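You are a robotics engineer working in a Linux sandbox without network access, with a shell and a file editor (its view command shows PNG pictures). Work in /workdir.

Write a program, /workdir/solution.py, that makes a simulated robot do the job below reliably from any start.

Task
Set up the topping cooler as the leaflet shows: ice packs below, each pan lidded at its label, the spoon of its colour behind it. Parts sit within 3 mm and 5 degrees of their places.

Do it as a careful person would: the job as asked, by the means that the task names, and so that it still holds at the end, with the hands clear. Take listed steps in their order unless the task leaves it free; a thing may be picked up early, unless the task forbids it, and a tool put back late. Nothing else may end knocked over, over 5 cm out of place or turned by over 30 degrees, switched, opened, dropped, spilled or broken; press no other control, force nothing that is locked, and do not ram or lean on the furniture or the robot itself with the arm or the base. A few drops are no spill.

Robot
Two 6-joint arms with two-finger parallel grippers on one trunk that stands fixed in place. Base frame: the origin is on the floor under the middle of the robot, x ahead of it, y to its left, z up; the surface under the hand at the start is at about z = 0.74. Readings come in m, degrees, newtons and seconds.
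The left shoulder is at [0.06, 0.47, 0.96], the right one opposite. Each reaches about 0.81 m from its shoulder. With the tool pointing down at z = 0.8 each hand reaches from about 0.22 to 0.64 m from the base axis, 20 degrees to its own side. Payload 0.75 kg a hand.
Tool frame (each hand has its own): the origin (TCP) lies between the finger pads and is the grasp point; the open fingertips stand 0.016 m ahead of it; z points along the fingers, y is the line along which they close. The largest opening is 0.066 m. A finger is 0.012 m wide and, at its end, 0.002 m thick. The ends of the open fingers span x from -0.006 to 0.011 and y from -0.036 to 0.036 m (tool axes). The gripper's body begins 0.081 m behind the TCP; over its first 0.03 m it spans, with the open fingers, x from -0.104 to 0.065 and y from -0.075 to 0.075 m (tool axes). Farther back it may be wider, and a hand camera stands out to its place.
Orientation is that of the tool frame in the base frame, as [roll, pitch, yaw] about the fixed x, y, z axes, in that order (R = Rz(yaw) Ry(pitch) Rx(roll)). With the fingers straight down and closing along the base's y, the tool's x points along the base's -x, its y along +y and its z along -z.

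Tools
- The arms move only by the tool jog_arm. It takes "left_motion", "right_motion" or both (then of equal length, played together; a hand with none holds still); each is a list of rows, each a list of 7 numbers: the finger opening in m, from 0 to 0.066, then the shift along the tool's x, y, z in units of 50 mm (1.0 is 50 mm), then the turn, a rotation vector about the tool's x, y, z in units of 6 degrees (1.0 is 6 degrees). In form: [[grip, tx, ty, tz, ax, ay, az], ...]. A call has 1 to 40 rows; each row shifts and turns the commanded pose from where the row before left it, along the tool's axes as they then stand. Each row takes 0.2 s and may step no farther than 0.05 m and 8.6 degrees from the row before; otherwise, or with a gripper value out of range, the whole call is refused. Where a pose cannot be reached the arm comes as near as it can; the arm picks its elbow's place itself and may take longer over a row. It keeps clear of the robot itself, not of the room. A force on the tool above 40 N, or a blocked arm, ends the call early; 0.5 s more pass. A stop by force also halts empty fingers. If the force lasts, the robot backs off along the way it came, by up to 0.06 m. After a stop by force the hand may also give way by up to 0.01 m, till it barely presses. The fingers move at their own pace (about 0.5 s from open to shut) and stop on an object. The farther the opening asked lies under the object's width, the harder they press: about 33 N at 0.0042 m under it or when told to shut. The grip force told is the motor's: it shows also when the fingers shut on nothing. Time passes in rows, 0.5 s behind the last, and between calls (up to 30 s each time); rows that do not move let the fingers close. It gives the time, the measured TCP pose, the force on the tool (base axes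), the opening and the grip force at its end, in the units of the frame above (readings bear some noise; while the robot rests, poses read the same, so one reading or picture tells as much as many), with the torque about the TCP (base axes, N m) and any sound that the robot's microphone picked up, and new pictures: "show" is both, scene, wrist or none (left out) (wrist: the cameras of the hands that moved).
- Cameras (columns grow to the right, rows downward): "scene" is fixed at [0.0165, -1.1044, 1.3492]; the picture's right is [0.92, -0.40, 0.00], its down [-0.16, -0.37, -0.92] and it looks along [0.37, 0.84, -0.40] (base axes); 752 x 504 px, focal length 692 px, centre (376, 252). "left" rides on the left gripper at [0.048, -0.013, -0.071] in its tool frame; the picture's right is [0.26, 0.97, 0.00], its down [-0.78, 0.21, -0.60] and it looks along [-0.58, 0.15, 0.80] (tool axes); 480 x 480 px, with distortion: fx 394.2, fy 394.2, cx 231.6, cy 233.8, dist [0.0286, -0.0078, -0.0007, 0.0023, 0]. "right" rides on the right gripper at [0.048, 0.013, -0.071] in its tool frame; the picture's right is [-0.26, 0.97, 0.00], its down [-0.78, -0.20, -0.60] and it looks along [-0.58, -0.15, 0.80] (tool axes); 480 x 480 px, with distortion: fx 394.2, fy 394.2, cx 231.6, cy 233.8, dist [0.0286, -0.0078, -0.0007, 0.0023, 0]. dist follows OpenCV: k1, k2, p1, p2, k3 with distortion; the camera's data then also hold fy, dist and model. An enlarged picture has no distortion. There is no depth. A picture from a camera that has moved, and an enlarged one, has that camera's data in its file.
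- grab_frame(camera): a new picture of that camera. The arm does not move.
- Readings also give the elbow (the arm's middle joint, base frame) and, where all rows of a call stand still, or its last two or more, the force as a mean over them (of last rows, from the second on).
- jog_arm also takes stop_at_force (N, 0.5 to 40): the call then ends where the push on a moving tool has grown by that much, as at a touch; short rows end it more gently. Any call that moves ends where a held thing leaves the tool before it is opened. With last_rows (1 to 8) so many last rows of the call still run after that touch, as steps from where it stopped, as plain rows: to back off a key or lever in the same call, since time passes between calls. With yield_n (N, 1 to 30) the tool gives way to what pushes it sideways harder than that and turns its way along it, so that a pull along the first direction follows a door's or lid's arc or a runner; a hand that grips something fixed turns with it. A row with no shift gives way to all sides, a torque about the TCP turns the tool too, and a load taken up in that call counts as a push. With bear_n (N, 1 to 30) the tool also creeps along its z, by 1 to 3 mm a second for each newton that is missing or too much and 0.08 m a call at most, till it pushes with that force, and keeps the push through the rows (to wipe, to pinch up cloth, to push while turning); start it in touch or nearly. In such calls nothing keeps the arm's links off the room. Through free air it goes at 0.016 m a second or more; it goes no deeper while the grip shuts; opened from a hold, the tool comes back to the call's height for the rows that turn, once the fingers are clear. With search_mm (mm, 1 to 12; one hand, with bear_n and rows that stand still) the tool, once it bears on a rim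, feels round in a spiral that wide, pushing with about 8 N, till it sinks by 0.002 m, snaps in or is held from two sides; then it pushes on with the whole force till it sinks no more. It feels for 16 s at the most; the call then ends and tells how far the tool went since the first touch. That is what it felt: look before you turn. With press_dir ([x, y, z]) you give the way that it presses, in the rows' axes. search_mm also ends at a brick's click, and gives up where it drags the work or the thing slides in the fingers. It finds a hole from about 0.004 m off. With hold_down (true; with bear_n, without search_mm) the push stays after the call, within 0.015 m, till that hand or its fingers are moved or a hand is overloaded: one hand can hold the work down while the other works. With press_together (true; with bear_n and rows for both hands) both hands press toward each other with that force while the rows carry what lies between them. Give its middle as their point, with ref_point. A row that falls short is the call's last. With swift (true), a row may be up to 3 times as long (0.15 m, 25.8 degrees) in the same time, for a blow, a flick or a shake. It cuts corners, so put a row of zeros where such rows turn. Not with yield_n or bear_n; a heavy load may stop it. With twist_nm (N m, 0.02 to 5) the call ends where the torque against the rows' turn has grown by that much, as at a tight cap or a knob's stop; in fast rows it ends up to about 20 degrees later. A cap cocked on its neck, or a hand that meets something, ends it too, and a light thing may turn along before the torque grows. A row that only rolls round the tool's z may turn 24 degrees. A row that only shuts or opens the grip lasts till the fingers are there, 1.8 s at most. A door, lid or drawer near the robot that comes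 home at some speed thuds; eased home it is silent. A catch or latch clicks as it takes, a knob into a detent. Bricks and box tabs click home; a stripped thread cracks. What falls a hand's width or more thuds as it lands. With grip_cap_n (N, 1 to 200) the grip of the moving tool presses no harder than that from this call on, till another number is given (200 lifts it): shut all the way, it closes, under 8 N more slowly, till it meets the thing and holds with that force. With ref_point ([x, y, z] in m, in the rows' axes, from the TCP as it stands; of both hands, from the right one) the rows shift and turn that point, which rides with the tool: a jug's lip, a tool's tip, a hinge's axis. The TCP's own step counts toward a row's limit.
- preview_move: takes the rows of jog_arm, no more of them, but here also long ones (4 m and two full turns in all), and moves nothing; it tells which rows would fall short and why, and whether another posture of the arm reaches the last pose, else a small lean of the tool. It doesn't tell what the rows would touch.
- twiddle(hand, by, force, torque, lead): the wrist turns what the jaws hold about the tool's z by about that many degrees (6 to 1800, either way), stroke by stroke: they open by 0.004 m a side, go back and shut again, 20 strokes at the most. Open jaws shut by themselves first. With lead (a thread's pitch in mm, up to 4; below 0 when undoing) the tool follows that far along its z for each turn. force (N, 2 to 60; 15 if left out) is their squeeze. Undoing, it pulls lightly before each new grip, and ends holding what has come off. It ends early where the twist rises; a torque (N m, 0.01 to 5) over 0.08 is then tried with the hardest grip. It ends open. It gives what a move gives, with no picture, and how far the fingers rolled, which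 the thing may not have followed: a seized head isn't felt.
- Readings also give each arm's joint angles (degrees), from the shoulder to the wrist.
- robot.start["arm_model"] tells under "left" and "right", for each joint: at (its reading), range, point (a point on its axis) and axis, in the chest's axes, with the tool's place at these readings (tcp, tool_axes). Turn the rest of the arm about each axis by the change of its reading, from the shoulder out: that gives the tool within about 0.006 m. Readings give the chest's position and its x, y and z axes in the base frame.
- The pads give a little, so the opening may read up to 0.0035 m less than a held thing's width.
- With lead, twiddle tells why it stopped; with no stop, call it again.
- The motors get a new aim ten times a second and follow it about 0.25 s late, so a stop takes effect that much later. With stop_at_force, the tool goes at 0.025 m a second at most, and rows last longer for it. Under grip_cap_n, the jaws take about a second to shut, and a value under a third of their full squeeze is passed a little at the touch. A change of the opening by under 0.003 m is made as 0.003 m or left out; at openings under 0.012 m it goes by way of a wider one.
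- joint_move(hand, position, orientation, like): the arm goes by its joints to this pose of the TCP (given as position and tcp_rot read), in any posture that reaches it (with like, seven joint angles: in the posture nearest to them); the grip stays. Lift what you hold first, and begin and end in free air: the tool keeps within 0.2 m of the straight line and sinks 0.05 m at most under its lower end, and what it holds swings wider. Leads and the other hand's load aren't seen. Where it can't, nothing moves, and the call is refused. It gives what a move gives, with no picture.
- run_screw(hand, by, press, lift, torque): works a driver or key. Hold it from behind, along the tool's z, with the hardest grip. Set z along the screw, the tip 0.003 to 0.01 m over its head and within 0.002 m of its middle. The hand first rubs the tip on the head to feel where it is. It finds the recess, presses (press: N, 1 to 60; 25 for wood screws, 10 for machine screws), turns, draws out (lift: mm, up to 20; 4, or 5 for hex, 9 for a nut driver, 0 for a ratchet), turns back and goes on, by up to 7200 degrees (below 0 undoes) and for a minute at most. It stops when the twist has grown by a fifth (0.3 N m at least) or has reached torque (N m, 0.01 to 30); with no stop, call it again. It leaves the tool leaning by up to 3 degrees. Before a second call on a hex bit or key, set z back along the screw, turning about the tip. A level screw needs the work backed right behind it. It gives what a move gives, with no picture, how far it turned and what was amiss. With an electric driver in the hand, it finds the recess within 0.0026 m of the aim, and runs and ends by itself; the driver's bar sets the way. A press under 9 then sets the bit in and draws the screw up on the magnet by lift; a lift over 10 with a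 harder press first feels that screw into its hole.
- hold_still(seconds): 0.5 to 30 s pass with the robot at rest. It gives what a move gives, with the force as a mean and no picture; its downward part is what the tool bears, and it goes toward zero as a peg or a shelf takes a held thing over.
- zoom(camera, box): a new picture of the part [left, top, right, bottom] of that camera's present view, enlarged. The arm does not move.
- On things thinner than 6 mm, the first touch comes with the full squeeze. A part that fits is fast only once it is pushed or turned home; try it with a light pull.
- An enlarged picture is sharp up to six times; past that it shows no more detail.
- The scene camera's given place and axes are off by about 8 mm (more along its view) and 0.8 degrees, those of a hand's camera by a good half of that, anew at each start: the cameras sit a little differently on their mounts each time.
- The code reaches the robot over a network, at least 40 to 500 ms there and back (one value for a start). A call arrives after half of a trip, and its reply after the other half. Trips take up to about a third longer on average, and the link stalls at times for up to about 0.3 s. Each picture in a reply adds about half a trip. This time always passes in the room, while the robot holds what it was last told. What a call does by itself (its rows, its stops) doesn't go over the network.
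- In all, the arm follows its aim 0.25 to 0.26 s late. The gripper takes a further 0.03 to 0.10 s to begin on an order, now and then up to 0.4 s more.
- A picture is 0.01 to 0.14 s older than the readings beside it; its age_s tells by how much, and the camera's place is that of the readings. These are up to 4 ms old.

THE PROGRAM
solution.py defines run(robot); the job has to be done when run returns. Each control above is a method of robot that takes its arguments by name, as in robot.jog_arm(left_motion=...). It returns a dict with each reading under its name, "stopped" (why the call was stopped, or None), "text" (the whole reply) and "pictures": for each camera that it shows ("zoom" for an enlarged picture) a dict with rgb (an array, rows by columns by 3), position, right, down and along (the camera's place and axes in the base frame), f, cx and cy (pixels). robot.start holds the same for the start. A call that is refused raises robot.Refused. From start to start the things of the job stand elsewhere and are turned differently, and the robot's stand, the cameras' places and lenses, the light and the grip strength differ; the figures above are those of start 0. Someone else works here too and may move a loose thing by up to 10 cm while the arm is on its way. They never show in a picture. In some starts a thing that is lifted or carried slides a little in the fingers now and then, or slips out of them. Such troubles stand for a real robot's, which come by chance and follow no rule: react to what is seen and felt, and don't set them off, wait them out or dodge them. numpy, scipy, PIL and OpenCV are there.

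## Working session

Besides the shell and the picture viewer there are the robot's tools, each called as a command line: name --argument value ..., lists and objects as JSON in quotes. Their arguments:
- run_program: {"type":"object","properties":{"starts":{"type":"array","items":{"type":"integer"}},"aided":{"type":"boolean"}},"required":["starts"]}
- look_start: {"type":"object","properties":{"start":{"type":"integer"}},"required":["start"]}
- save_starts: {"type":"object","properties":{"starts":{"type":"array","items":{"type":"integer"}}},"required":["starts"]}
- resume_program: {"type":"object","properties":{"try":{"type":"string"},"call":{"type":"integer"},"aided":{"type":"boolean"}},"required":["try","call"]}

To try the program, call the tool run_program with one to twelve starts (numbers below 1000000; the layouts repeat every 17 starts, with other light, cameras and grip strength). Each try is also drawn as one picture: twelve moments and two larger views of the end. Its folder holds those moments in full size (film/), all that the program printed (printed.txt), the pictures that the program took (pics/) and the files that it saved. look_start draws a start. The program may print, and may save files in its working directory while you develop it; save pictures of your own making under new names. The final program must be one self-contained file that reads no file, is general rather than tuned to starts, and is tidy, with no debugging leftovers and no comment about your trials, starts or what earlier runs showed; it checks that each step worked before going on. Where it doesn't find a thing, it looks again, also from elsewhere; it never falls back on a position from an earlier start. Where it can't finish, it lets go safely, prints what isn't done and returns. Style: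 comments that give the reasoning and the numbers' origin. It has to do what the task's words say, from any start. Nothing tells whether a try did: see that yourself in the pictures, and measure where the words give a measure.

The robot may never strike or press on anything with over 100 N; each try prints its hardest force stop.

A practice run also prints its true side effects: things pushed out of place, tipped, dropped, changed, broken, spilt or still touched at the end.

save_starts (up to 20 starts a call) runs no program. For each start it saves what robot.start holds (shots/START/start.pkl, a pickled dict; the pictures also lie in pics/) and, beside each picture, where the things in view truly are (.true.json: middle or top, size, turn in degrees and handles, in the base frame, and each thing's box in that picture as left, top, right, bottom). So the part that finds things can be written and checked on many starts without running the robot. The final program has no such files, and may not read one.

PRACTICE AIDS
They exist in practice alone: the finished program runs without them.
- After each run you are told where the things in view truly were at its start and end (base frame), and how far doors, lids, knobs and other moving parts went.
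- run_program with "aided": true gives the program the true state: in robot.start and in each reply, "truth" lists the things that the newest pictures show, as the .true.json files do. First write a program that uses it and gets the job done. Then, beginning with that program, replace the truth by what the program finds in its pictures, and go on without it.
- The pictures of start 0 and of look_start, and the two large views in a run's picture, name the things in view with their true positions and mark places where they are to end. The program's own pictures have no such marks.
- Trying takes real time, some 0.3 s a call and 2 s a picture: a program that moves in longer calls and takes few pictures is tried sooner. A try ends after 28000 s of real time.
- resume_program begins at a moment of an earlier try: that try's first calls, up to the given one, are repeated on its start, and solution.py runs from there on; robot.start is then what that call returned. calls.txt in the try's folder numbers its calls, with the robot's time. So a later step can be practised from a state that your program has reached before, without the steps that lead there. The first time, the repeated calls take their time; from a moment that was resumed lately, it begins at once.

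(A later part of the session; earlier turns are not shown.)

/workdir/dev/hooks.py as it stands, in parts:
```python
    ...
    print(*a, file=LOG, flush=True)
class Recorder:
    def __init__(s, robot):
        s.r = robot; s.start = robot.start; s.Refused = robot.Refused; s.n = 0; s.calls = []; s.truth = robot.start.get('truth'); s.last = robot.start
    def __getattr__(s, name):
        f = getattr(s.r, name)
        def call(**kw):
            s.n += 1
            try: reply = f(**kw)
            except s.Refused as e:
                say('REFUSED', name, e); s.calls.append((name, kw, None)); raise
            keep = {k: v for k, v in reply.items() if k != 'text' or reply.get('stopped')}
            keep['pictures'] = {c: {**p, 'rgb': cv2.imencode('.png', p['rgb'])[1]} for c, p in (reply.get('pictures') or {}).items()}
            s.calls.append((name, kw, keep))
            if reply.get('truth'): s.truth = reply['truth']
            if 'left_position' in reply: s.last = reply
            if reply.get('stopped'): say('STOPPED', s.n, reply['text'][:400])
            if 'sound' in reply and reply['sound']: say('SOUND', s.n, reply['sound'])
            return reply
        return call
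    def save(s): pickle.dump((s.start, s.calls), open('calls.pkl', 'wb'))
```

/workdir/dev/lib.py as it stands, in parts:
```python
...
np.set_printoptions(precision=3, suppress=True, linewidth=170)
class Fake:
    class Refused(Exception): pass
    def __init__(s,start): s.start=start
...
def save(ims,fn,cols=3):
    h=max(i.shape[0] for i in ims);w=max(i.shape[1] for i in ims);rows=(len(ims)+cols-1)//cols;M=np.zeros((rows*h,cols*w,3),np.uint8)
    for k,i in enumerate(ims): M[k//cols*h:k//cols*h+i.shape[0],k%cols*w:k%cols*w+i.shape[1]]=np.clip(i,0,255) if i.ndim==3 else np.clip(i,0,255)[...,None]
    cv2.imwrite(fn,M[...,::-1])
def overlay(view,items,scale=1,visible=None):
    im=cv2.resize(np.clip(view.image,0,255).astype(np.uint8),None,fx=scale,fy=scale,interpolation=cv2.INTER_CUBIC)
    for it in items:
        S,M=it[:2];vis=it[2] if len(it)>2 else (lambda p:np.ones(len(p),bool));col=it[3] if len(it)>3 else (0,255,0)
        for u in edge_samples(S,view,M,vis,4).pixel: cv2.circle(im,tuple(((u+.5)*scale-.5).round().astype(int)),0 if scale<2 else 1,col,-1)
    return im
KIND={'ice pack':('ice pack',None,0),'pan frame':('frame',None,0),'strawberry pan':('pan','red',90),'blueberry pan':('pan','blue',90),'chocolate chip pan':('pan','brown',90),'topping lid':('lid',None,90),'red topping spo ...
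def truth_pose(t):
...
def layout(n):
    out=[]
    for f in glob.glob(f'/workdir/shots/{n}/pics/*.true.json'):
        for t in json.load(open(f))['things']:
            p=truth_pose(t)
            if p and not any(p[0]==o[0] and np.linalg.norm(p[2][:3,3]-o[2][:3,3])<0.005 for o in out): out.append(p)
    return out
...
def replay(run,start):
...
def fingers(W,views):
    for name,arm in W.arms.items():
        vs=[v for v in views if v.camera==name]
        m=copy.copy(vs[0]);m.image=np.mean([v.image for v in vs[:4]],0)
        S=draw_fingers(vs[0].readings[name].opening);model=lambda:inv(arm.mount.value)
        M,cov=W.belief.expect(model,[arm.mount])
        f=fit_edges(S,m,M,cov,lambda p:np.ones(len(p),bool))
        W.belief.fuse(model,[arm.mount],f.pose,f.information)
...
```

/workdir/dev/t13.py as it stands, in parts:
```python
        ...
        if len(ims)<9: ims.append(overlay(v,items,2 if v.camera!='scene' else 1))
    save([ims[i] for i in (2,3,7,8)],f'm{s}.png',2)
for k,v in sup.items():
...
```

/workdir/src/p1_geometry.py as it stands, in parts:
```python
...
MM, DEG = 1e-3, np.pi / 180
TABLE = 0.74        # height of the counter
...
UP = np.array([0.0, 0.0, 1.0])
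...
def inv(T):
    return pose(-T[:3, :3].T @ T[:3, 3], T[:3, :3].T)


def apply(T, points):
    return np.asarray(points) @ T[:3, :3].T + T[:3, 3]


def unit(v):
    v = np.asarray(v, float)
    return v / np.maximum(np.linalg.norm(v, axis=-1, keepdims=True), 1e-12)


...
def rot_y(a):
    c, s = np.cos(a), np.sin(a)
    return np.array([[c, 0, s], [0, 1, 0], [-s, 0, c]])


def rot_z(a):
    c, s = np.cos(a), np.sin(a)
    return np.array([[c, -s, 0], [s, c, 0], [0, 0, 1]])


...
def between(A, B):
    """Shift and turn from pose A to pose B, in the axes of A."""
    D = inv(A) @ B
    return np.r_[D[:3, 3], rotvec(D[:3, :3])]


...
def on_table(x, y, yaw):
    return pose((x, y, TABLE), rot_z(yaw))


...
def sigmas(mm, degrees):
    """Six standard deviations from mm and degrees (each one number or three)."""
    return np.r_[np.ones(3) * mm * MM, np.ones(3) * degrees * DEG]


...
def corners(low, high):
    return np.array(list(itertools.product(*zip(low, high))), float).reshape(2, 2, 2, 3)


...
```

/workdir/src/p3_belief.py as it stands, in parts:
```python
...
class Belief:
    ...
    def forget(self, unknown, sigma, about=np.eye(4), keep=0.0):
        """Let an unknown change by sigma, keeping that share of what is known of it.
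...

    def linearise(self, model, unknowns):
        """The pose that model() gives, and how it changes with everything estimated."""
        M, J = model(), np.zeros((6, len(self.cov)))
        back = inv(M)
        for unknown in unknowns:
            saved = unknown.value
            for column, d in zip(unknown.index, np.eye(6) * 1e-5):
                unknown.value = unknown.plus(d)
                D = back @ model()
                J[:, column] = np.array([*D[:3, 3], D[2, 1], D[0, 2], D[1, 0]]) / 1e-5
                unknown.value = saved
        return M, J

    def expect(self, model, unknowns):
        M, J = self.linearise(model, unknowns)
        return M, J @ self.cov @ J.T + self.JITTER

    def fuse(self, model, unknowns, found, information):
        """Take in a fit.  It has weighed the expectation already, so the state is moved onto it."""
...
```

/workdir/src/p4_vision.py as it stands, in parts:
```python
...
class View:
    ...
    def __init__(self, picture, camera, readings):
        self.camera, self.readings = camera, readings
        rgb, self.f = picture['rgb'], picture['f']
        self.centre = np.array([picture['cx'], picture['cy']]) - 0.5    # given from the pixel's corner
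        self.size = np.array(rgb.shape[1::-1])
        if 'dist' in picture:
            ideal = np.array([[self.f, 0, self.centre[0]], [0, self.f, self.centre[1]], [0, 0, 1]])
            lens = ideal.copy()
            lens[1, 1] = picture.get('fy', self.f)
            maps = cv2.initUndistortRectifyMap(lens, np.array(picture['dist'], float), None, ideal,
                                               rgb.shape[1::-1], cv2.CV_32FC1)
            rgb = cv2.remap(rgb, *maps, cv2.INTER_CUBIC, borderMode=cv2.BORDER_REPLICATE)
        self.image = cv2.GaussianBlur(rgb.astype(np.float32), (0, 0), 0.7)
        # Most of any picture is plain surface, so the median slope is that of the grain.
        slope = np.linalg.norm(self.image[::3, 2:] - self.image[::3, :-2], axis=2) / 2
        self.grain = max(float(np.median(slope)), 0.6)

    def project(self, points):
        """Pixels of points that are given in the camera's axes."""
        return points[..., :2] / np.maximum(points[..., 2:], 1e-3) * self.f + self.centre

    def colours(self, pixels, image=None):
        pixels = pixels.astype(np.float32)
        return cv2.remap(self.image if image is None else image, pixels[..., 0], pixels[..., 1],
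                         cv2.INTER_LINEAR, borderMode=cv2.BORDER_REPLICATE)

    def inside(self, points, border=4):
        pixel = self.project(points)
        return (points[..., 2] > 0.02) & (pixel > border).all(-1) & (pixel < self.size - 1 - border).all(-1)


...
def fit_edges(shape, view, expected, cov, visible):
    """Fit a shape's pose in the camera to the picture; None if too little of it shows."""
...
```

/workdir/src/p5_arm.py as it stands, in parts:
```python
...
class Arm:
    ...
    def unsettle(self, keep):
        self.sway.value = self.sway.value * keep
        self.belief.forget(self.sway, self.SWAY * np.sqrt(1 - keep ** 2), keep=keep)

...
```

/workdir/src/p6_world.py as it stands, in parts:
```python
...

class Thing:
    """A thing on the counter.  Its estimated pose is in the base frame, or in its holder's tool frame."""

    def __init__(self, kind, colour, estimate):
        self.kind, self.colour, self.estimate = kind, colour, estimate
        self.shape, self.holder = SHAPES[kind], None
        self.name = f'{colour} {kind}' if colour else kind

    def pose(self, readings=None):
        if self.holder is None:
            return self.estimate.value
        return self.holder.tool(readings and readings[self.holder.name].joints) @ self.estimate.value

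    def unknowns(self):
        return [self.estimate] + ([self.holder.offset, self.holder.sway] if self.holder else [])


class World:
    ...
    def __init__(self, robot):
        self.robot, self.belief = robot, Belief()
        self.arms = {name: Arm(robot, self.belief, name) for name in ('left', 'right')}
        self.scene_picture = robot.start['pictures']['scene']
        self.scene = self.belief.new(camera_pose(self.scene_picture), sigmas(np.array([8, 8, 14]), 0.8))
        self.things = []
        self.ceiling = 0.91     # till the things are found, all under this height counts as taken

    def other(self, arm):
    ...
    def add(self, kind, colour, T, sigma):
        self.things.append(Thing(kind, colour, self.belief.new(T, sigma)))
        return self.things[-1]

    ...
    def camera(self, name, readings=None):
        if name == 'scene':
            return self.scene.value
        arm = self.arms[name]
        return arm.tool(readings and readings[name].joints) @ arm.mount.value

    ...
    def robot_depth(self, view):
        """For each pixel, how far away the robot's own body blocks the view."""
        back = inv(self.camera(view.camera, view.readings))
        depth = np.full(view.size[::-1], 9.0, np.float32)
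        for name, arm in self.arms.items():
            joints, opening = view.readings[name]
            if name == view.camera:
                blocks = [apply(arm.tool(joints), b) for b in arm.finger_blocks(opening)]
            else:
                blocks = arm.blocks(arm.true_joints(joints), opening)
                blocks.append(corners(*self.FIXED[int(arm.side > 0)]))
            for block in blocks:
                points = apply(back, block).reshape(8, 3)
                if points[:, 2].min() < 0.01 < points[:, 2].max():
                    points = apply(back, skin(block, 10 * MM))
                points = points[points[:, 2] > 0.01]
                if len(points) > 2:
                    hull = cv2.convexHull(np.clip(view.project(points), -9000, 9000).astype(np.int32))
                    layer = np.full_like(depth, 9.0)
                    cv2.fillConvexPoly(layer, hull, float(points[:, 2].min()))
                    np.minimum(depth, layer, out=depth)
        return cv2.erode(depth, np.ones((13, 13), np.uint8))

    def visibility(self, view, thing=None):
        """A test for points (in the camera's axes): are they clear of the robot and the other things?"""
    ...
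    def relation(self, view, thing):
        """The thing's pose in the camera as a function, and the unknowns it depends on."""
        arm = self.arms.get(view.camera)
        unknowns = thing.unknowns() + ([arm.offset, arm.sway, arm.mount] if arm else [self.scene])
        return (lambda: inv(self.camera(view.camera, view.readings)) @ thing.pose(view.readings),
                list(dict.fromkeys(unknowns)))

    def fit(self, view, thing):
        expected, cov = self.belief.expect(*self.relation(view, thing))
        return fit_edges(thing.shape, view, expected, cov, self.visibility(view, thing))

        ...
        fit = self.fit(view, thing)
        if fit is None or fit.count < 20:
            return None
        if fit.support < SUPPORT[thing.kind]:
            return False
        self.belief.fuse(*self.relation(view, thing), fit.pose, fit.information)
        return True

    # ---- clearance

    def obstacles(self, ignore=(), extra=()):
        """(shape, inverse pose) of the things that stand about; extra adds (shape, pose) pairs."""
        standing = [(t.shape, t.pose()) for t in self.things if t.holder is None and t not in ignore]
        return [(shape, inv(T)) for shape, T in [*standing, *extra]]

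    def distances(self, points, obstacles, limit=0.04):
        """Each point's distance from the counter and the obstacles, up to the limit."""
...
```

View /workdir/dev/m1.png

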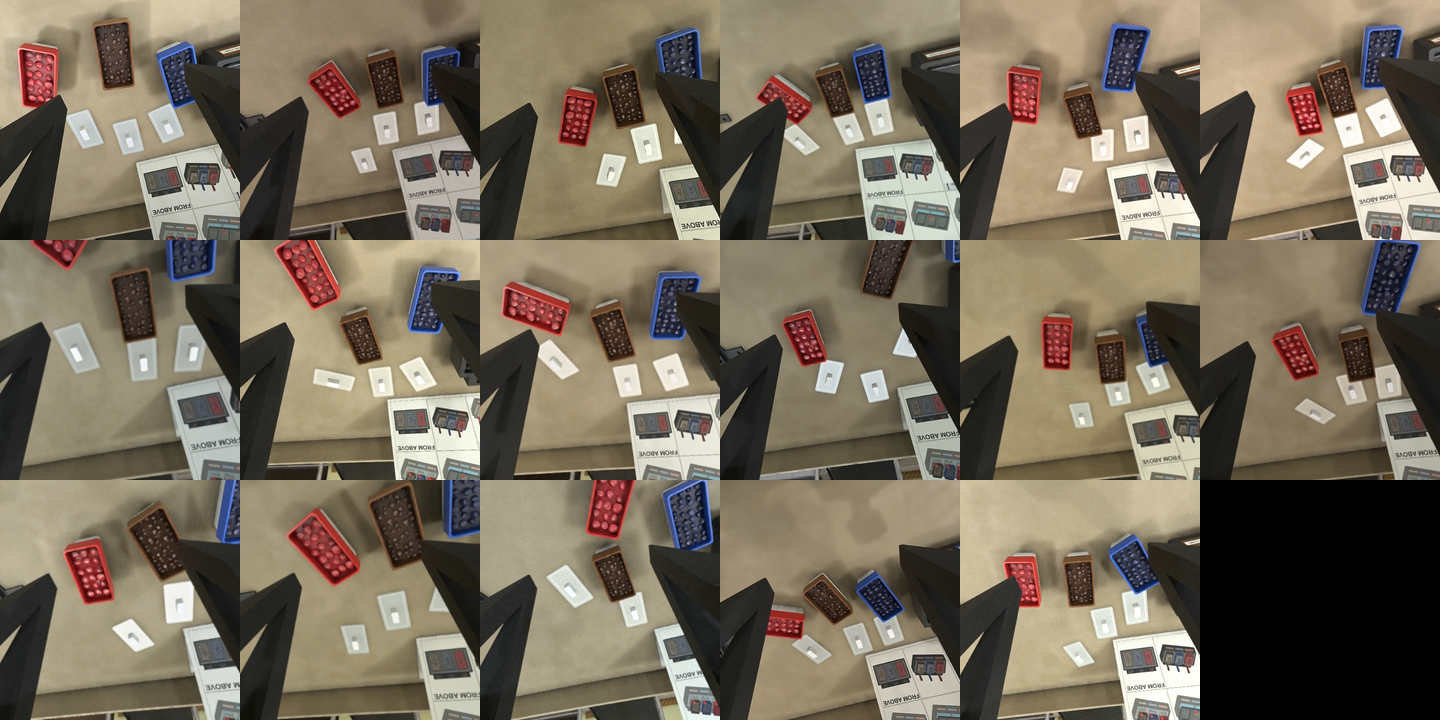

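```bash
cd /workdir && python - <<'E'
s=open('src/p3_belief.py').read()
s=s.replace('''    def linearise(self''','''    def snapshot(self):
        return self.cov.copy(), [(unknown, unknown.value) for unknown in self.unknowns]

    def restore(self, snapshot):
        self.cov, self.unknowns = snapshot[0].copy(), [unknown for unknown, _ in snapshot[1]]
        for unknown, value in snapshot[1]:
            unknown.value = value

    def linearise(self''',1)
open('src/p3_belief.py','w').write(s)
E
cat > src/p7_search.py <<'E'
# ---------------------------------------------------------------------------- finding things

COLOURS = ('red', 'blue', 'brown')
LYING = pose((-65 * MM, 0, 5 * MM), rot_y(np.pi / 2))       # a spoon on its back, from its spot on the counter
# For each kind: its colour class (None: its own colour) and the mean height of what has that colour, mm.
LOOKS = {'cooler': ('dark', 36), 'leaflet': ('pale', 3), 'frame': ('pale', 10), 'stand': ('pale', 30),
         'lid': ('pale', 9), 'ice pack': ('cyan', 12), 'pan': (None, 48), 'spoon': (None, 6)}
CELL = 3 * MM
MAP = np.stack(np.meshgrid(np.arange(0.19, 0.96, CELL), np.arange(-0.66, 0.66, CELL), [TABLE]), -1)[:, :, 0]


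def colour_classes(world, view):
    """Masks of the picture's colours.  They are taken relative to the counter's beige, which
    cancels exposure and colour cast; white and grey things are then 0.15 to 0.4 less warm."""
    if view.classes is None:
        spots = apply(inv(world.camera(view.camera, view.readings)), MAP[::3, ::3].reshape(-1, 3))
        seen = np.log(view.colours(view.project(spots)[None])[0] + 8)[view.inside(spots)]
        warm, red = seen[:, 0] - seen[:, 2], seen[:, 0] - seen[:, 1]
        beige = seen[(warm > 0.13) & (warm < 0.55) & (red < 0.75 * warm) & (seen.mean(1) > np.log(85))]
        if len(beige) > 60:
            world.counter_colour[view.camera] = np.median(beige, 0)
        r, g, b = np.moveaxis(np.log(np.maximum(view.image, 0) + 8) - world.counter_colour[view.camera], 2, 0)
        light, warm, red = (r + g + b) / 3, r - b, r - g
        grey = (warm < -0.13) & (warm > -0.43)
        cyan = (warm < -0.43) & (red < 0.5 * warm) & (light > -0.7)
        view.classes = {'bare': (np.abs(warm) < 0.11) & (np.abs(red) < 0.05) & (light > -0.7),
                        'pale': grey & (light > -0.5), 'dark': grey & (light < -0.25), 'cyan': cyan,
                        'blue': (warm < -0.43) & ~cyan, 'red': red > 0.45,
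                        'brown': (red > 0.06) & (red < 0.45) & (light < -0.25)}
    return view.classes


def colour_at(world, views, points, thing=None):
    """For each colour class, its share among the sightings of these points; None if there are few."""
    votes = []
    for view in views:
        p = apply(inv(world.camera(view.camera, view.readings)), points)
        p = p[view.inside(p)]
        u, v = view.project(p[world.visibility(view, thing)(p)]).round().astype(int).T
        votes.append([mask[v, u] for mask in colour_classes(world, view).values()])
    votes = np.concatenate(votes, 1)
    return dict(zip(views[0].classes, votes.mean(1))) if votes.shape[1] > len(points) / 4 else None


def colour_map(world, views, thing):
    """A plan of the counter: 1 where the thing's colour shows, -1 where another does, 0 where
    the robot or a known thing is in the way."""
    name, height = LOOKS[thing.kind]
    total, count = np.zeros((2, *MAP.shape[:2]), np.float32)
    for view in views:
        back = inv(world.camera(view.camera, view.readings))
        free = (world.robot_depth(view) > 8).astype(np.float32)
        for other in world.things:
            for box in other.shape.boxes if other is not thing else ():
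                points = apply(back @ other.pose(view.readings), corners(*box)).reshape(8, 3)
                if points[:, 2].min() > 0.01:
                    cv2.fillConvexPoly(free, cv2.convexHull(view.project(points).round().astype(np.int32)), 0)
        points = apply(back, MAP + UP * height * MM)
        pixel = view.project(points)
        # A view counts by how steeply it looks down, which is how true its plan is.
        weight = view.inside(points) * view.colours(pixel, free) * (unit(points) @ back[:3, 2]) ** 4
        total += weight * view.colours(pixel, colour_classes(world, view)[name or thing.colour] * np.float32(2) - 1)
        count += weight
    return total / np.maximum(count, 0.02)


def candidates(world, views, thing, count):
    """The poses on the counter at which the thing's footprint fits its colour best."""
    plan = colour_map(world, views, thing)
    rest = LYING if thing.kind == 'spoon' else np.eye(4)
    boxes = thing.shape.boxes
    if thing.kind == 'leaflet':     # only its foot lies in the counter's plane
        boxes = [np.array([boxes[0, 0], boxes[0, 1] * (-0.7, 1, 1)])]
    # The cooler and the leaflet face the robot; the parts but the spoons look the same from both ends.
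    span = {'cooler': 40, 'leaflet': 40, 'spoon': 180}.get(thing.kind, 90)
    yaws, half = np.arange(-span, span, 5) * DEG, int(thing.shape.size / 2 / CELL) + 7
    scores = []
    for yaw in yaws:
        inner = np.zeros((2 * half + 1, 2 * half + 1), np.float32)
        for box in boxes:
            outline = apply(pose(rotation=rot_z(yaw)) @ rest, corners(*box)).reshape(8, 3)[:, :2] / CELL + half
            cv2.fillConvexPoly(inner, cv2.convexHull((outline * 8).round().astype(np.int32)), 1, shift=3)
        ring = cv2.dilate(inner, cv2.getStructuringElement(cv2.MORPH_ELLIPSE, (11, 11))) - inner
        scores.append(cv2.filter2D(plan, -1, inner / inner.sum() - 0.7 * ring / ring.sum(),
                                   borderType=cv2.BORDER_CONSTANT))
    best, turn = np.max(scores, 0), np.argmax(scores, 0)
    found = []
    while len(found) < count and best.max() > 0.55:     # a plain area of the colour gives 0.3
        cell = np.unravel_index(best.argmax(), best.shape)
        found.append((float(best[cell]), on_table(*MAP[cell][:2], yaws[turn[cell]]) @ rest))
        best[np.linalg.norm(MAP - MAP[cell], axis=2) < 0.045] = 0
    return found


def standing(mm, degrees):
    """The doubt about a thing that rests on the counter, whose height and level are known well."""
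    return sigmas(np.array([mm, mm, 1.2]), np.array([0.2, 0.2, degrees]))


def locate(world, views, thing, guesses):
    """Try (pose, doubt) guesses for a thing against the pictures' edges, and keep the best one.

    False, with nothing changed, if none is borne out.
    """
    before, best, outcome = world.belief.snapshot(), SUPPORT[thing.kind] + 0.05, None
    for T, doubt in guesses:
        thing.estimate.value = T
        # Doubts are given in level axes, also for a spoon that lies.
        world.belief.forget(thing.estimate, doubt, pose(rotation=T[:3, :3].T))
        fits = [(world.fit(view, thing), view) for view in views]
        fits = sorted([f for f in fits if f[0]], key=lambda f: -f[0].support * f[0].count)
        if fits:
            world.take_in(fits[0][1], thing, fits[0][0])
            # The other views are now judged strictly, against what the first one has found.
            again = [fits[0][0]] + [world.fit(view, thing, learn=True) for _, view in fits[1:4]]
            counts, supports = np.array([(f.count, f.support) for f in again if f]).T
            score = counts @ supports / (counts.sum() + 5)
            log('   ', thing.name, T[:3, 3].round(3), round(score, 2), counts, supports.round(2))
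            if score > best:
                best, outcome = score, world.belief.snapshot()
        world.belief.restore(before)
    world.belief.restore(outcome or before)
    return outcome is not None


def search(world, views, thing):
    """Find a thing anywhere on the counter."""
    found = candidates(world, views, thing, 5 if thing.kind == 'stand' else 3)
    log('  ', thing.name, [round(score, 2) for score, _ in found])
    doubt = standing(15, 4) if thing.kind in ('cooler', 'leaflet') else standing(6, 5)
    return locate(world, views, thing, [(T, doubt) for _, T in found])


E
python - <<'E'
s=open('/workdir/src/p6_world.py').read()
a=s.index("    def fit(self, view, thing):");b=s.index("    # ---- clearance")
s=s[:a]+'''    def take_in(self, view, thing, fit):
        self.belief.fuse(*self.relation(view, thing), fit.pose, fit.information)

    def fit(self, view, thing, learn=False):
        """Fit a thing where it is expected; with learn, a fit that holds goes into the estimate."""
        expected, cov = self.belief.expect(*self.relation(view, thing))
        fit = fit_edges(thing.shape, view, expected, cov, self.visibility(view, thing))
        if learn and fit and fit.support > SUPPORT[thing.kind]:
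            self.take_in(view, thing, fit)
        return fit

'''+s[b:]
s=s.replace('''        back = inv(self.camera(view.camera, view.readings))
        depth = np.full''','''        if view.depth is not None:
            return view.depth
        back = inv(self.camera(view.camera, view.readings))
        depth = np.full''')
s=s.replace("        return cv2.erode(depth, np.ones((13, 13), np.uint8))","        view.depth = cv2.erode(depth, np.ones((13, 13), np.uint8))\n        return view.depth")
s=s.replace("        self.things = []\n","        self.things = []\n        self.counter_colour = dict.fromkeys(('scene', 'left', 'right'), np.log([170.0, 155, 130]))\n")
s=s.replace("class Thing:",'''# The share of a thing's edges that has to be borne out; chance gives about 0.15, a true fit over 0.4.
SUPPORT = {'cooler': 0.3, 'leaflet': 0.25, 'frame': 0.35, 'stand': 0.35, 'lid': 0.3, 'ice pack': 0.27,
           'pan': 0.28, 'spoon': 0.3}


class Thing:''',1)
open('/workdir/src/p6_world.py','w').write(s)
s=open('/workdir/src/p4_vision.py').read()
s=s.replace("        self.camera, self.readings = camera, readings\n","        self.camera, self.readings = camera, readings\n        self.depth = self.classes = None        # worked out when first needed\n")
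open('/workdir/src/p4_vision.py','w').write(s)
s=open('/workdir/dev/lib.py').read()
s=s.replace("class Fake:","log=print\nclass Fake:")
open('/workdir/dev/lib.py','w').write(s)
s=open('/workdir/dev/hooks.py').read()
s=s.replace("class Recorder:","log = say\nclass Recorder:")
open('/workdir/dev/hooks.py','w').write(s)
E
cat > dev/t15.py <<'E'
from lib import *
for s in (0,3,12):
    W,views=replay(10,s);fingers(W,views);L=layout(s)
    sv=views[1:9]
    c=W.add('cooler',None,np.eye(4),sigmas(1,1))
    print(s,search(W,sv[:4],c));T=[T for k,_,T in L if k=='cooler'][0];print(between(T,c.pose())/sigmas(1,1))
    for v in views[9:]+views[:9]:
        for a in W.arms.values(): a.unsettle(0)
        W.fit(v,c,True)
    for v in views: v.depth=None
    fix=c.pose()@inv(T)
    for k,col in [('leaflet',None),('frame',None),*[('pan',x) for x in COLOURS],('ice pack',None),('ice pack',None),('stand',None),*[('lid',None)]*4]:
        t0=time.time();t=W.add(k,col,np.eye(4),sigmas(1,1));ok=search(W,sv,t)
        e=[between(fix@T,t.pose())/sigmas(1,1) for kk,cc,T in L if (kk,cc)==(k,col)]
        print(t.name,ok,min(e,key=lambda e:np.linalg.norm(e[:3])) if e else t.pose()[:3,3],f'{time.time()-t0:.1f}s')
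    save([overlay(v,[(t.shape,inv(W.camera(v.camera,v.readings))@t.pose(),W.visibility(v,t)) for t in W.things]) for v in views[:9]],f'm{s}.png',3)
E
cd dev; python t15.py
```

```text
   cooler [0.96, 0.77, 0.77]
    cooler [0.601 0.051 0.74 ] 0.25 [384. 117.] [0.22 0.35]
    cooler [0.565 0.078 0.74 ] 0.45 [441. 115.] [0.48 0.36]
    cooler [0.577 0.009 0.74 ] 0.08 [417.  56.] [0.08 0.04]
0 True
[ 11.603 -12.372   0.855   0.135   0.228  -1.55 ]
   leaflet [0.95, 0.78, 0.77]
    leaflet [ 0.847 -0.039  0.74 ] 0.7 [52. 56. 38. 30.] [0.88 0.75 0.49 0.65]
    leaflet [ 0.847 -0.084  0.74 ] 0.71 [52. 56. 38. 30.] [0.88 0.77 0.51 0.68]
    leaflet [0.847 0.006 0.74 ] 0.7 [52. 56. 38. 30.] [0.88 0.75 0.51 0.65]
leaflet True [ 0.84  -0.039  0.741] 1.0s
   frame [1.1, 0.64, 0.61]
    frame [0.748 0.378 0.74 ] 0.39 [250. 180. 102.  50.] [0.57 0.25 0.39 0.  ]
    frame [0.763 0.453 0.74 ] 0.27 [236. 169.  46.] [0.3  0.19 0.45]
    frame [0.733 0.3   0.74 ] 0.25 [197. 164. 143. 107.] [0.38 0.2  0.16 0.23]
frame False [ 488.125 -671.617 -742.879    0.205   -0.095  100.116] 1.7s
   red pan [1.46, 0.6, 0.57]
    red pan [ 0.424 -0.363  0.74 ] 0.69 [91. 59. 29. 16.] [0.84 0.44 0.8  0.78]
    red pan [ 0.463 -0.387  0.74 ] 0.19 [87. 69. 60.] [0.23 0.18 0.16]
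    red pan [ 0.382 -0.345  0.74 ] 0.36 [88. 53. 45.] [0.45 0.35 0.24]
red pan True [ 4.04   2.433 -1.107  0.008 -0.076  0.484] 0.9s
   blue pan [1.34, 0.67, 0.62]
    blue pan [ 0.496 -0.12   0.74 ] 0.72 [64. 47.] [0.88 0.58]
    blue pan [ 0.451 -0.126  0.74 ] 0.34 [65. 47.] [0.48 0.18]
    blue pan [ 0.532 -0.093  0.74 ] 0.29 [76. 39.] [0.3  0.32]
blue pan True [ 4.29  -0.831 -0.935  0.036 -0.367 -0.261] 0.8s
   brown pan [1.25, 0.59, 0.56]
    brown pan [ 0.424 -0.228  0.74 ] 0.67 [79. 70. 33. 21.] [0.73 0.52 0.88 0.8 ]
    brown pan [ 0.424 -0.363  0.74 ] 0.67 [73. 46. 24.] [0.84 0.48 0.69]
    brown pan [ 0.469 -0.234  0.74 ] 0.22 [70. 67. 60.] [0.37 0.12 0.17]
brown pan True [  25.683 -137.331   -1.063    0.119   -0.126  -18.64 ] 0.8s
   ice pack [1.29, 0.97, 0.6]
    ice pack [0.538 0.303 0.74 ] 0.36 [30. 20. 32.] [0.64 0.59 0.02]
    ice pack [0.43  0.285 0.74 ] 0.28 [36. 34. 22.] [0.46 0.3  0.  ]
ice pack True [   0.503   -5.874   -2.318   -0.108    0.237 -178.935] 0.9s
   ice pack [1.01, 0.6, 0.6]
    ice pack [0.427 0.282 0.74 ] 0.25 [36. 20. 34.] [0.47 0.   0.19]
    ice pack [0.535 0.306 0.74 ] 0.32 [22. 25. 34.] [0.78 0.35 0.06]
ice pack True [  -8.277   -7.281   -1.075   -0.149    0.246 -179.574] 0.9s
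   stand [1.1, 1.08, 1.07, 0.79, 0.71]
    stand [ 0.631 -0.249  0.74 ] 0.16 [34. 25. 68.] [0.29 0.2  0.09]
    stand [ 0.571 -0.345  0.74 ] 0.17 [87. 59. 65.] [0.32 0.1  0.05]
    stand [ 0.604 -0.153  0.74 ] 0.21 [65. 61.] [0.32 0.11]
    stand [0.544 0.42  0.74 ] 0.39 [122.  72.  62.] [0.58 0.24 0.2 ]
    stand [0.721 0.333 0.74 ] 0.2 [84. 23. 63.] [0.2  0.3  0.19]
stand False [-579.595 -379.545 -742.879    0.047   -0.192   -2.884] 1.1s
   lid [1.55, 1.52, 1.43]
    lid [ 0.589 -0.342  0.74 ] 0.63 [53. 37. 38.] [0.78 0.67 0.45]
    lid [ 0.646 -0.249  0.74 ] 0.58 [37. 27. 22.] [0.59 0.67 0.58]
    lid [ 0.631 -0.15   0.74 ] 0.44 [37. 37.] [0.65 0.29]
lid True [ 4.859 -0.321 -1.165  0.03  -0.045 -0.407] 0.7s
   lid [1.54, 1.43, 0.87]
    lid [ 0.646 -0.249  0.74 ] 0.58 [37. 27. 22.] [0.59 0.67 0.58]
    lid [ 0.631 -0.15   0.74 ] 0.47 [37. 37.] [0.65 0.35]
    lid [0.544 0.42  0.74 ] 0.2 [52. 37. 37.] [0.37 0.08 0.11]
lid True [ 3.401 -0.822 -0.011  0.012 -0.119 -0.87 ] 0.7s
   lid [1.43, 0.87, 0.65]
    lid [ 0.631 -0.15   0.74 ] 0.52 [37. 37.] [0.65 0.46]
    lid [0.544 0.42  0.74 ] 0.2 [52. 37. 37.] [0.37 0.08 0.11]
    lid [ 0.589 -0.342  0.74 ] 0.64 [35. 27. 36.] [0.88 0.72 0.45]
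lid True [ 5.195 -0.526 -1.235  0.024 -0.042 -0.481] 0.8s
   lid [1.42, 0.87, 0.64]
    lid [ 0.631 -0.15   0.74 ] 0.52 [37. 37.] [0.65 0.46]
    lid [0.544 0.42  0.74 ] 0.2 [52. 37. 37.] [0.37 0.08 0.11]
    lid [ 0.589 -0.342  0.74 ] 0.62 [35. 36.] [0.88 0.45]
lid True [ 5.181 -0.488 -0.906  0.047 -0.093 -0.458] 0.8s
   cooler [0.96, 0.88, 0.78]
    cooler [0.619 0.084 0.74 ] 0.71 [428. 176.] [0.69 0.77]
    cooler [0.637 0.126 0.74 ] 0.67 [428. 163.] [0.69 0.63]
    cooler [0.637 0.042 0.74 ] 0.24 [393. 173.] [0.29 0.11]
3 True
[  7.231 -12.628   0.097   0.041   0.     -1.071]
   leaflet [0.81, 0.64, 0.64]
    leaflet [ 0.88  -0.021  0.74 ] 0.66 [45. 40. 32. 31.] [0.86 0.87 0.46 0.38]
    leaflet [ 0.88  -0.066  0.74 ] 0.46 [43. 39. 32. 31.] [0.76 0.71 0.02 0.24]
    leaflet [0.88  0.024 0.74 ] 0.66 [44. 40. 32. 31.] [0.86 0.87 0.49 0.38]
leaflet True [ 0.87  -0.017  0.742] 1.1s
   frame [1.44, 0.86, 0.82]
    frame [0.787 0.396 0.74 ] 0.75 [221. 163.  33.] [0.76 0.76 0.84]
    frame [0.799 0.471 0.74 ] 0.53 [169. 161.] [0.61 0.47]
    frame [0.775 0.318 0.74 ] 0.39 [226. 166.  76.  30.] [0.43 0.42 0.35 0.04]
frame True [ 1.019 -0.858 -1.268 -0.18  -0.007 -0.189] 1.1s
   red pan [1.45, 0.61, 0.61]
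    red pan [ 0.487 -0.33   0.74 ] 0.62 [94. 74. 60. 37.] [0.76 0.45 0.56 0.79]
    red pan [ 0.529 -0.348  0.74 ] 0.2 [89. 81. 60. 18.] [0.21 0.22 0.17 0.25]
    red pan [ 0.445 -0.312  0.74 ] 0.24 [60. 35. 79. 79.] [0.5  0.43 0.13 0.08]
red pan True [-0.208  2.014 -1.787  0.141 -0.288 -0.413] 1.0s
   blue pan [1.37, 0.77, 0.66]
    blue pan [ 0.529 -0.135  0.74 ] 0.57 [63. 46. 28.] [0.63 0.57 0.52]
    blue pan [ 0.574 -0.129  0.74 ] 0.29 [40. 59. 42.] [0.46 0.24 0.25]
    blue pan [ 0.484 -0.138  0.74 ] 0.27 [65. 46.] [0.32 0.24]
blue pan True [ 0.259  2.448 -1.404  0.002 -0.237  0.399] 0.9s
   brown pan [1.36, 0.74, 0.7]
    brown pan [ 0.559 -0.234  0.74 ] 0.58 [56. 62. 19.] [0.67 0.49 0.75]
    brown pan [ 0.514 -0.228  0.74 ] 0.22 [66. 58. 30.] [0.3  0.23 0.06]
    brown pan [ 0.604 -0.237  0.74 ] 0.21 [63. 63. 27. 12.] [0.27 0.21 0.16 0.08]
brown pan True [ 0.062  2.101 -2.114  0.113 -0.131 -0.014] 0.9s
   ice pack [1.48, 1.37, 0.57]
    ice pack [0.493 0.276 0.74 ] 0.53 [47. 31. 30. 16.] [0.62 0.5  0.4  0.75]
    ice pack [0.613 0.279 0.74 ] 0.61 [28. 26. 28.] [0.77 0.79 0.4 ]
    ice pack [0.478 0.231 0.74 ] 0.17 [33. 32. 32.] [0.22 0.18 0.13]
ice pack True [ -1.732   1.172  -2.222   0.124  -0.237 179.941] 0.9s
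   ice pack [1.48, 0.58, 0.57]
    ice pack [0.493 0.276 0.74 ] 0.54 [47. 31. 30. 16.] [0.62 0.52 0.42 0.75]
    ice pack [0.616 0.276 0.74 ] 0.63 [23.] [0.77]
    ice pack [0.478 0.231 0.74 ] 0.18 [35. 32. 31.] [0.21 0.2  0.17]
ice pack True [ -2.275   0.438  -1.772   0.184  -0.288 179.627] 1.0s
   stand [1.21, 0.92, 0.91, 0.85, 0.75]
    stand [ 0.742 -0.357  0.74 ] 0.09 [68. 54. 28.] [0.17 0.03 0.03]
    stand [ 0.634 -0.141  0.74 ] 0.18 [53. 51. 26.] [0.29 0.13 0.06]
    stand [0.514 0.438 0.74 ] 0.62 [94. 66. 39.] [0.67 0.56 0.71]
    stand [ 0.661 -0.234  0.74 ] 0.2 [46. 25. 28. 46.] [0.23 0.23 0.26 0.14]
    stand [0.73  0.648 0.74 ] 0.14 [55.] [0.15]
stand True [0.514 0.441 0.74 ] 1.1s
   lid [1.62, 1.42, 1.36]
    lid [ 0.763 -0.354  0.74 ] 0.61 [40. 28.] [0.66 0.64]
    lid [ 0.691 -0.234  0.74 ] 0.73 [31. 24. 30. 22.] [0.78 0.85 0.63 0.85]
    lid [ 0.667 -0.138  0.74 ] 0.64 [32. 22. 28.] [0.7  0.76 0.59]
lid True [ 0.527  2.026 -2.831  0.058 -0.106 -0.103] 1.2s
   lid [1.62, 1.37, 0.66]
    lid [ 0.763 -0.354  0.74 ] 0.62 [40. 28.] [0.66 0.67]
    lid [ 0.667 -0.138  0.74 ] 0.64 [32. 22. 28.] [0.7  0.76 0.6 ]
    lid [ 0.808 -0.357  0.74 ] 0.17 [37. 28.] [0.2  0.15]
lid True [ 0.394  1.852 -1.998  0.043 -0.078 -0.372] 0.8s
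   lid [1.62, 0.67, 0.63]
    lid [ 0.763 -0.354  0.74 ] 0.62 [40. 28.] [0.66 0.67]
    lid [ 0.808 -0.357  0.74 ] 0.17 [37. 28.] [0.2  0.15]
    lid [ 0.718 -0.348  0.74 ] 0.17 [41. 31. 21.] [0.21 0.22 0.07]
lid True [ 1.11   1.25  -2.463  0.024 -0.131 -0.143] 0.8s
   lid [0.68, 0.62, 0.6]
    lid [ 0.766 -0.354  0.74 ] 0.63 [39. 27.] [0.67 0.68]
    lid [0.73  0.657 0.74 ] 0.15 [20.] [0.19]
    lid [ 0.694 -0.234  0.74 ] 0.71 [25. 23. 20. 22.] [0.82 0.78 0.6  0.78]
lid True [ 1.401  2.187 -2.693  0.045 -0.067 -0.511] 0.8s
   cooler [0.9, 0.77, 0.72]
    cooler [0.583 0.12  0.74 ] 0.63 [513. 218.  43.] [0.62 0.66 0.55]
    cooler [0.556 0.084 0.74 ] 0.63 [513. 218.] [0.62 0.66]
    cooler [0.601 0.078 0.74 ] 0.09 [434. 162.] [0.1  0.06]
12 True
[  2.087 -13.67    0.142   0.007   0.014  -1.858]
   leaflet [0.94, 0.79, 0.77]
    leaflet [0.832 0.045 0.74 ] 0.72 [72. 56. 35. 22.] [0.83 0.9  0.2  0.9 ]
    leaflet [0.829 0.    0.74 ] 0.78 [75. 56. 22. 17.] [0.68 0.9  0.9  0.92]
    leaflet [0.832 0.09  0.74 ] 0.71 [56. 72. 35. 22.] [0.9  0.79 0.2  0.9 ]
leaflet True [0.829 0.043 0.74 ] 2.1s
   frame [1.44, 0.82, 0.82]
    frame [0.778 0.444 0.74 ] 0.79 [227. 169.  35.] [0.8  0.8  0.85]
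    frame [0.796 0.519 0.74 ] 0.5 [201. 171.] [0.53 0.48]
    frame [0.757 0.369 0.74 ] 0.41 [232. 169.  86.  45.] [0.48 0.5  0.27 0.04]
frame True [ 0.455 -2.776 -0.793 -0.32  -0.105  0.603] 1.7s
   red pan [1.48, 0.66, 0.57]
    red pan [ 0.427 -0.279  0.74 ] 0.78 [88. 68. 50. 28.] [0.79 0.78 0.84 0.73]
    red pan [ 0.469 -0.3    0.74 ] 0.34 [78. 65. 51.] [0.35 0.33 0.37]
    red pan [ 0.385 -0.261  0.74 ] 0.27 [108.  72.  49.  30.] [0.28 0.29 0.22 0.3 ]
red pan True [ 0.636  1.242 -0.924 -0.027 -0.282 -0.01 ] 1.1s
   blue pan [1.31, 0.65, 0.57]
    blue pan [ 0.409 -0.084  0.74 ] 0.77 [87. 28.] [0.81 0.78]
    blue pan [ 0.43  -0.282  0.74 ] 0.78 [71. 49. 49. 18.] [0.76 0.84 0.85 0.69]
    blue pan [ 0.454 -0.093  0.74 ] 0.22 [92.] [0.23]
blue pan True [  92.133 -175.947   -0.946   -0.087   -0.195   -3.938] 0.8s
   brown pan [1.43, 0.82, 0.67]
    brown pan [ 0.505 -0.177  0.74 ] 0.67 [64. 57. 24.] [0.71 0.65 0.72]
    brown pan [ 0.46  -0.177  0.74 ] 0.21 [67. 60.] [0.19 0.25]
    brown pan [ 0.55 -0.18  0.74] 0.22 [57. 55. 12.] [0.3  0.19 0.07]
brown pan True [ 1.926  0.795 -1.371 -0.092 -0.267  0.087] 0.9s
   ice pack [1.5, 1.4, 0.6]
    ice pack [0.508 0.345 0.74 ] 0.67 [45. 30. 23. 12.] [0.82 0.54 0.63 0.76]
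    ice pack [0.394 0.261 0.74 ] 0.55 [45. 36. 16.] [0.61 0.6  0.46]
ice pack True [ 1.434  2.448 -3.003  0.049 -0.184 -0.264] 1.0s
   ice pack [1.4, 0.66, 0.6]
    ice pack [0.394 0.261 0.74 ] 0.56 [45. 36. 16.] [0.62 0.6  0.46]
ice pack True [ 1.97   1.194 -3.105  0.064 -0.182 -0.562] 0.9s
   stand [1.26, 1.05, 1.04, 1.03, 0.68]
    stand [ 0.724 -0.285  0.74 ] 0.12 [52. 42. 34. 29.] [0.31 0.04 0.04 0.  ]
    stand [ 0.616 -0.075  0.74 ] 0.18 [68. 39.] [0.21 0.15]
    stand [0.451 0.507 0.74 ] 0.58 [85. 77. 33.] [0.62 0.57 0.62]
    stand [ 0.607 -0.159  0.74 ] 0.23 [58. 46.] [0.28 0.19]
    stand [ 0.652 -0.162  0.74 ] 0.19 [62. 61.] [0.23 0.16]
stand True [0.458 0.511 0.741] 0.9s
   lid [1.6, 1.56, 1.36]
    lid [ 0.751 -0.285  0.74 ] 0.64 [40. 33. 20. 17.] [0.7  0.57 0.73 0.72]
    lid [ 0.625 -0.069  0.74 ] 0.74 [40. 24.] [0.8  0.78]
    lid [ 0.637 -0.159  0.74 ] 0.65 [35. 33.] [0.73 0.66]
lid True [   0.183   -0.667   -0.16     0.021    0.232 -179.777] 0.7s
   lid [1.6, 1.36, 0.64]
    lid [ 0.751 -0.285  0.74 ] 0.64 [40. 33. 20. 17.] [0.7  0.57 0.73 0.72]
    lid [ 0.637 -0.159  0.74 ] 0.62 [35. 33.] [0.73 0.61]
    lid [0.508 0.345 0.74 ] 0.14 [37. 12. 23.] [0.2  0.19 0.05]
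lid True [ 1.644  1.886 -0.829 -0.201 -0.059  0.576] 0.8s
   lid [1.36, 0.67, 0.64]
    lid [ 0.637 -0.159  0.74 ] 0.65 [35. 33.] [0.73 0.66]
    lid [ 0.751 -0.285  0.74 ] 0.63 [38. 33. 19.] [0.71 0.57 0.74]
    lid [0.508 0.345 0.74 ] 0.13 [37. 22. 12.] [0.18 0.05 0.19]
lid True [ 1.843  1.334 -1.946 -0.132 -0.088  0.18 ] 0.7s
   lid [0.67, 0.64, 0.64]
    lid [ 0.751 -0.285  0.74 ] 0.66 [38. 19.] [0.71 0.74]
    lid [0.508 0.345 0.74 ] 0.18 [38. 14. 24.] [0.23 0.28 0.08]
lid True [ 2.104  2.281 -1.028 -0.141 -0.086  0.691] 0.7s
```

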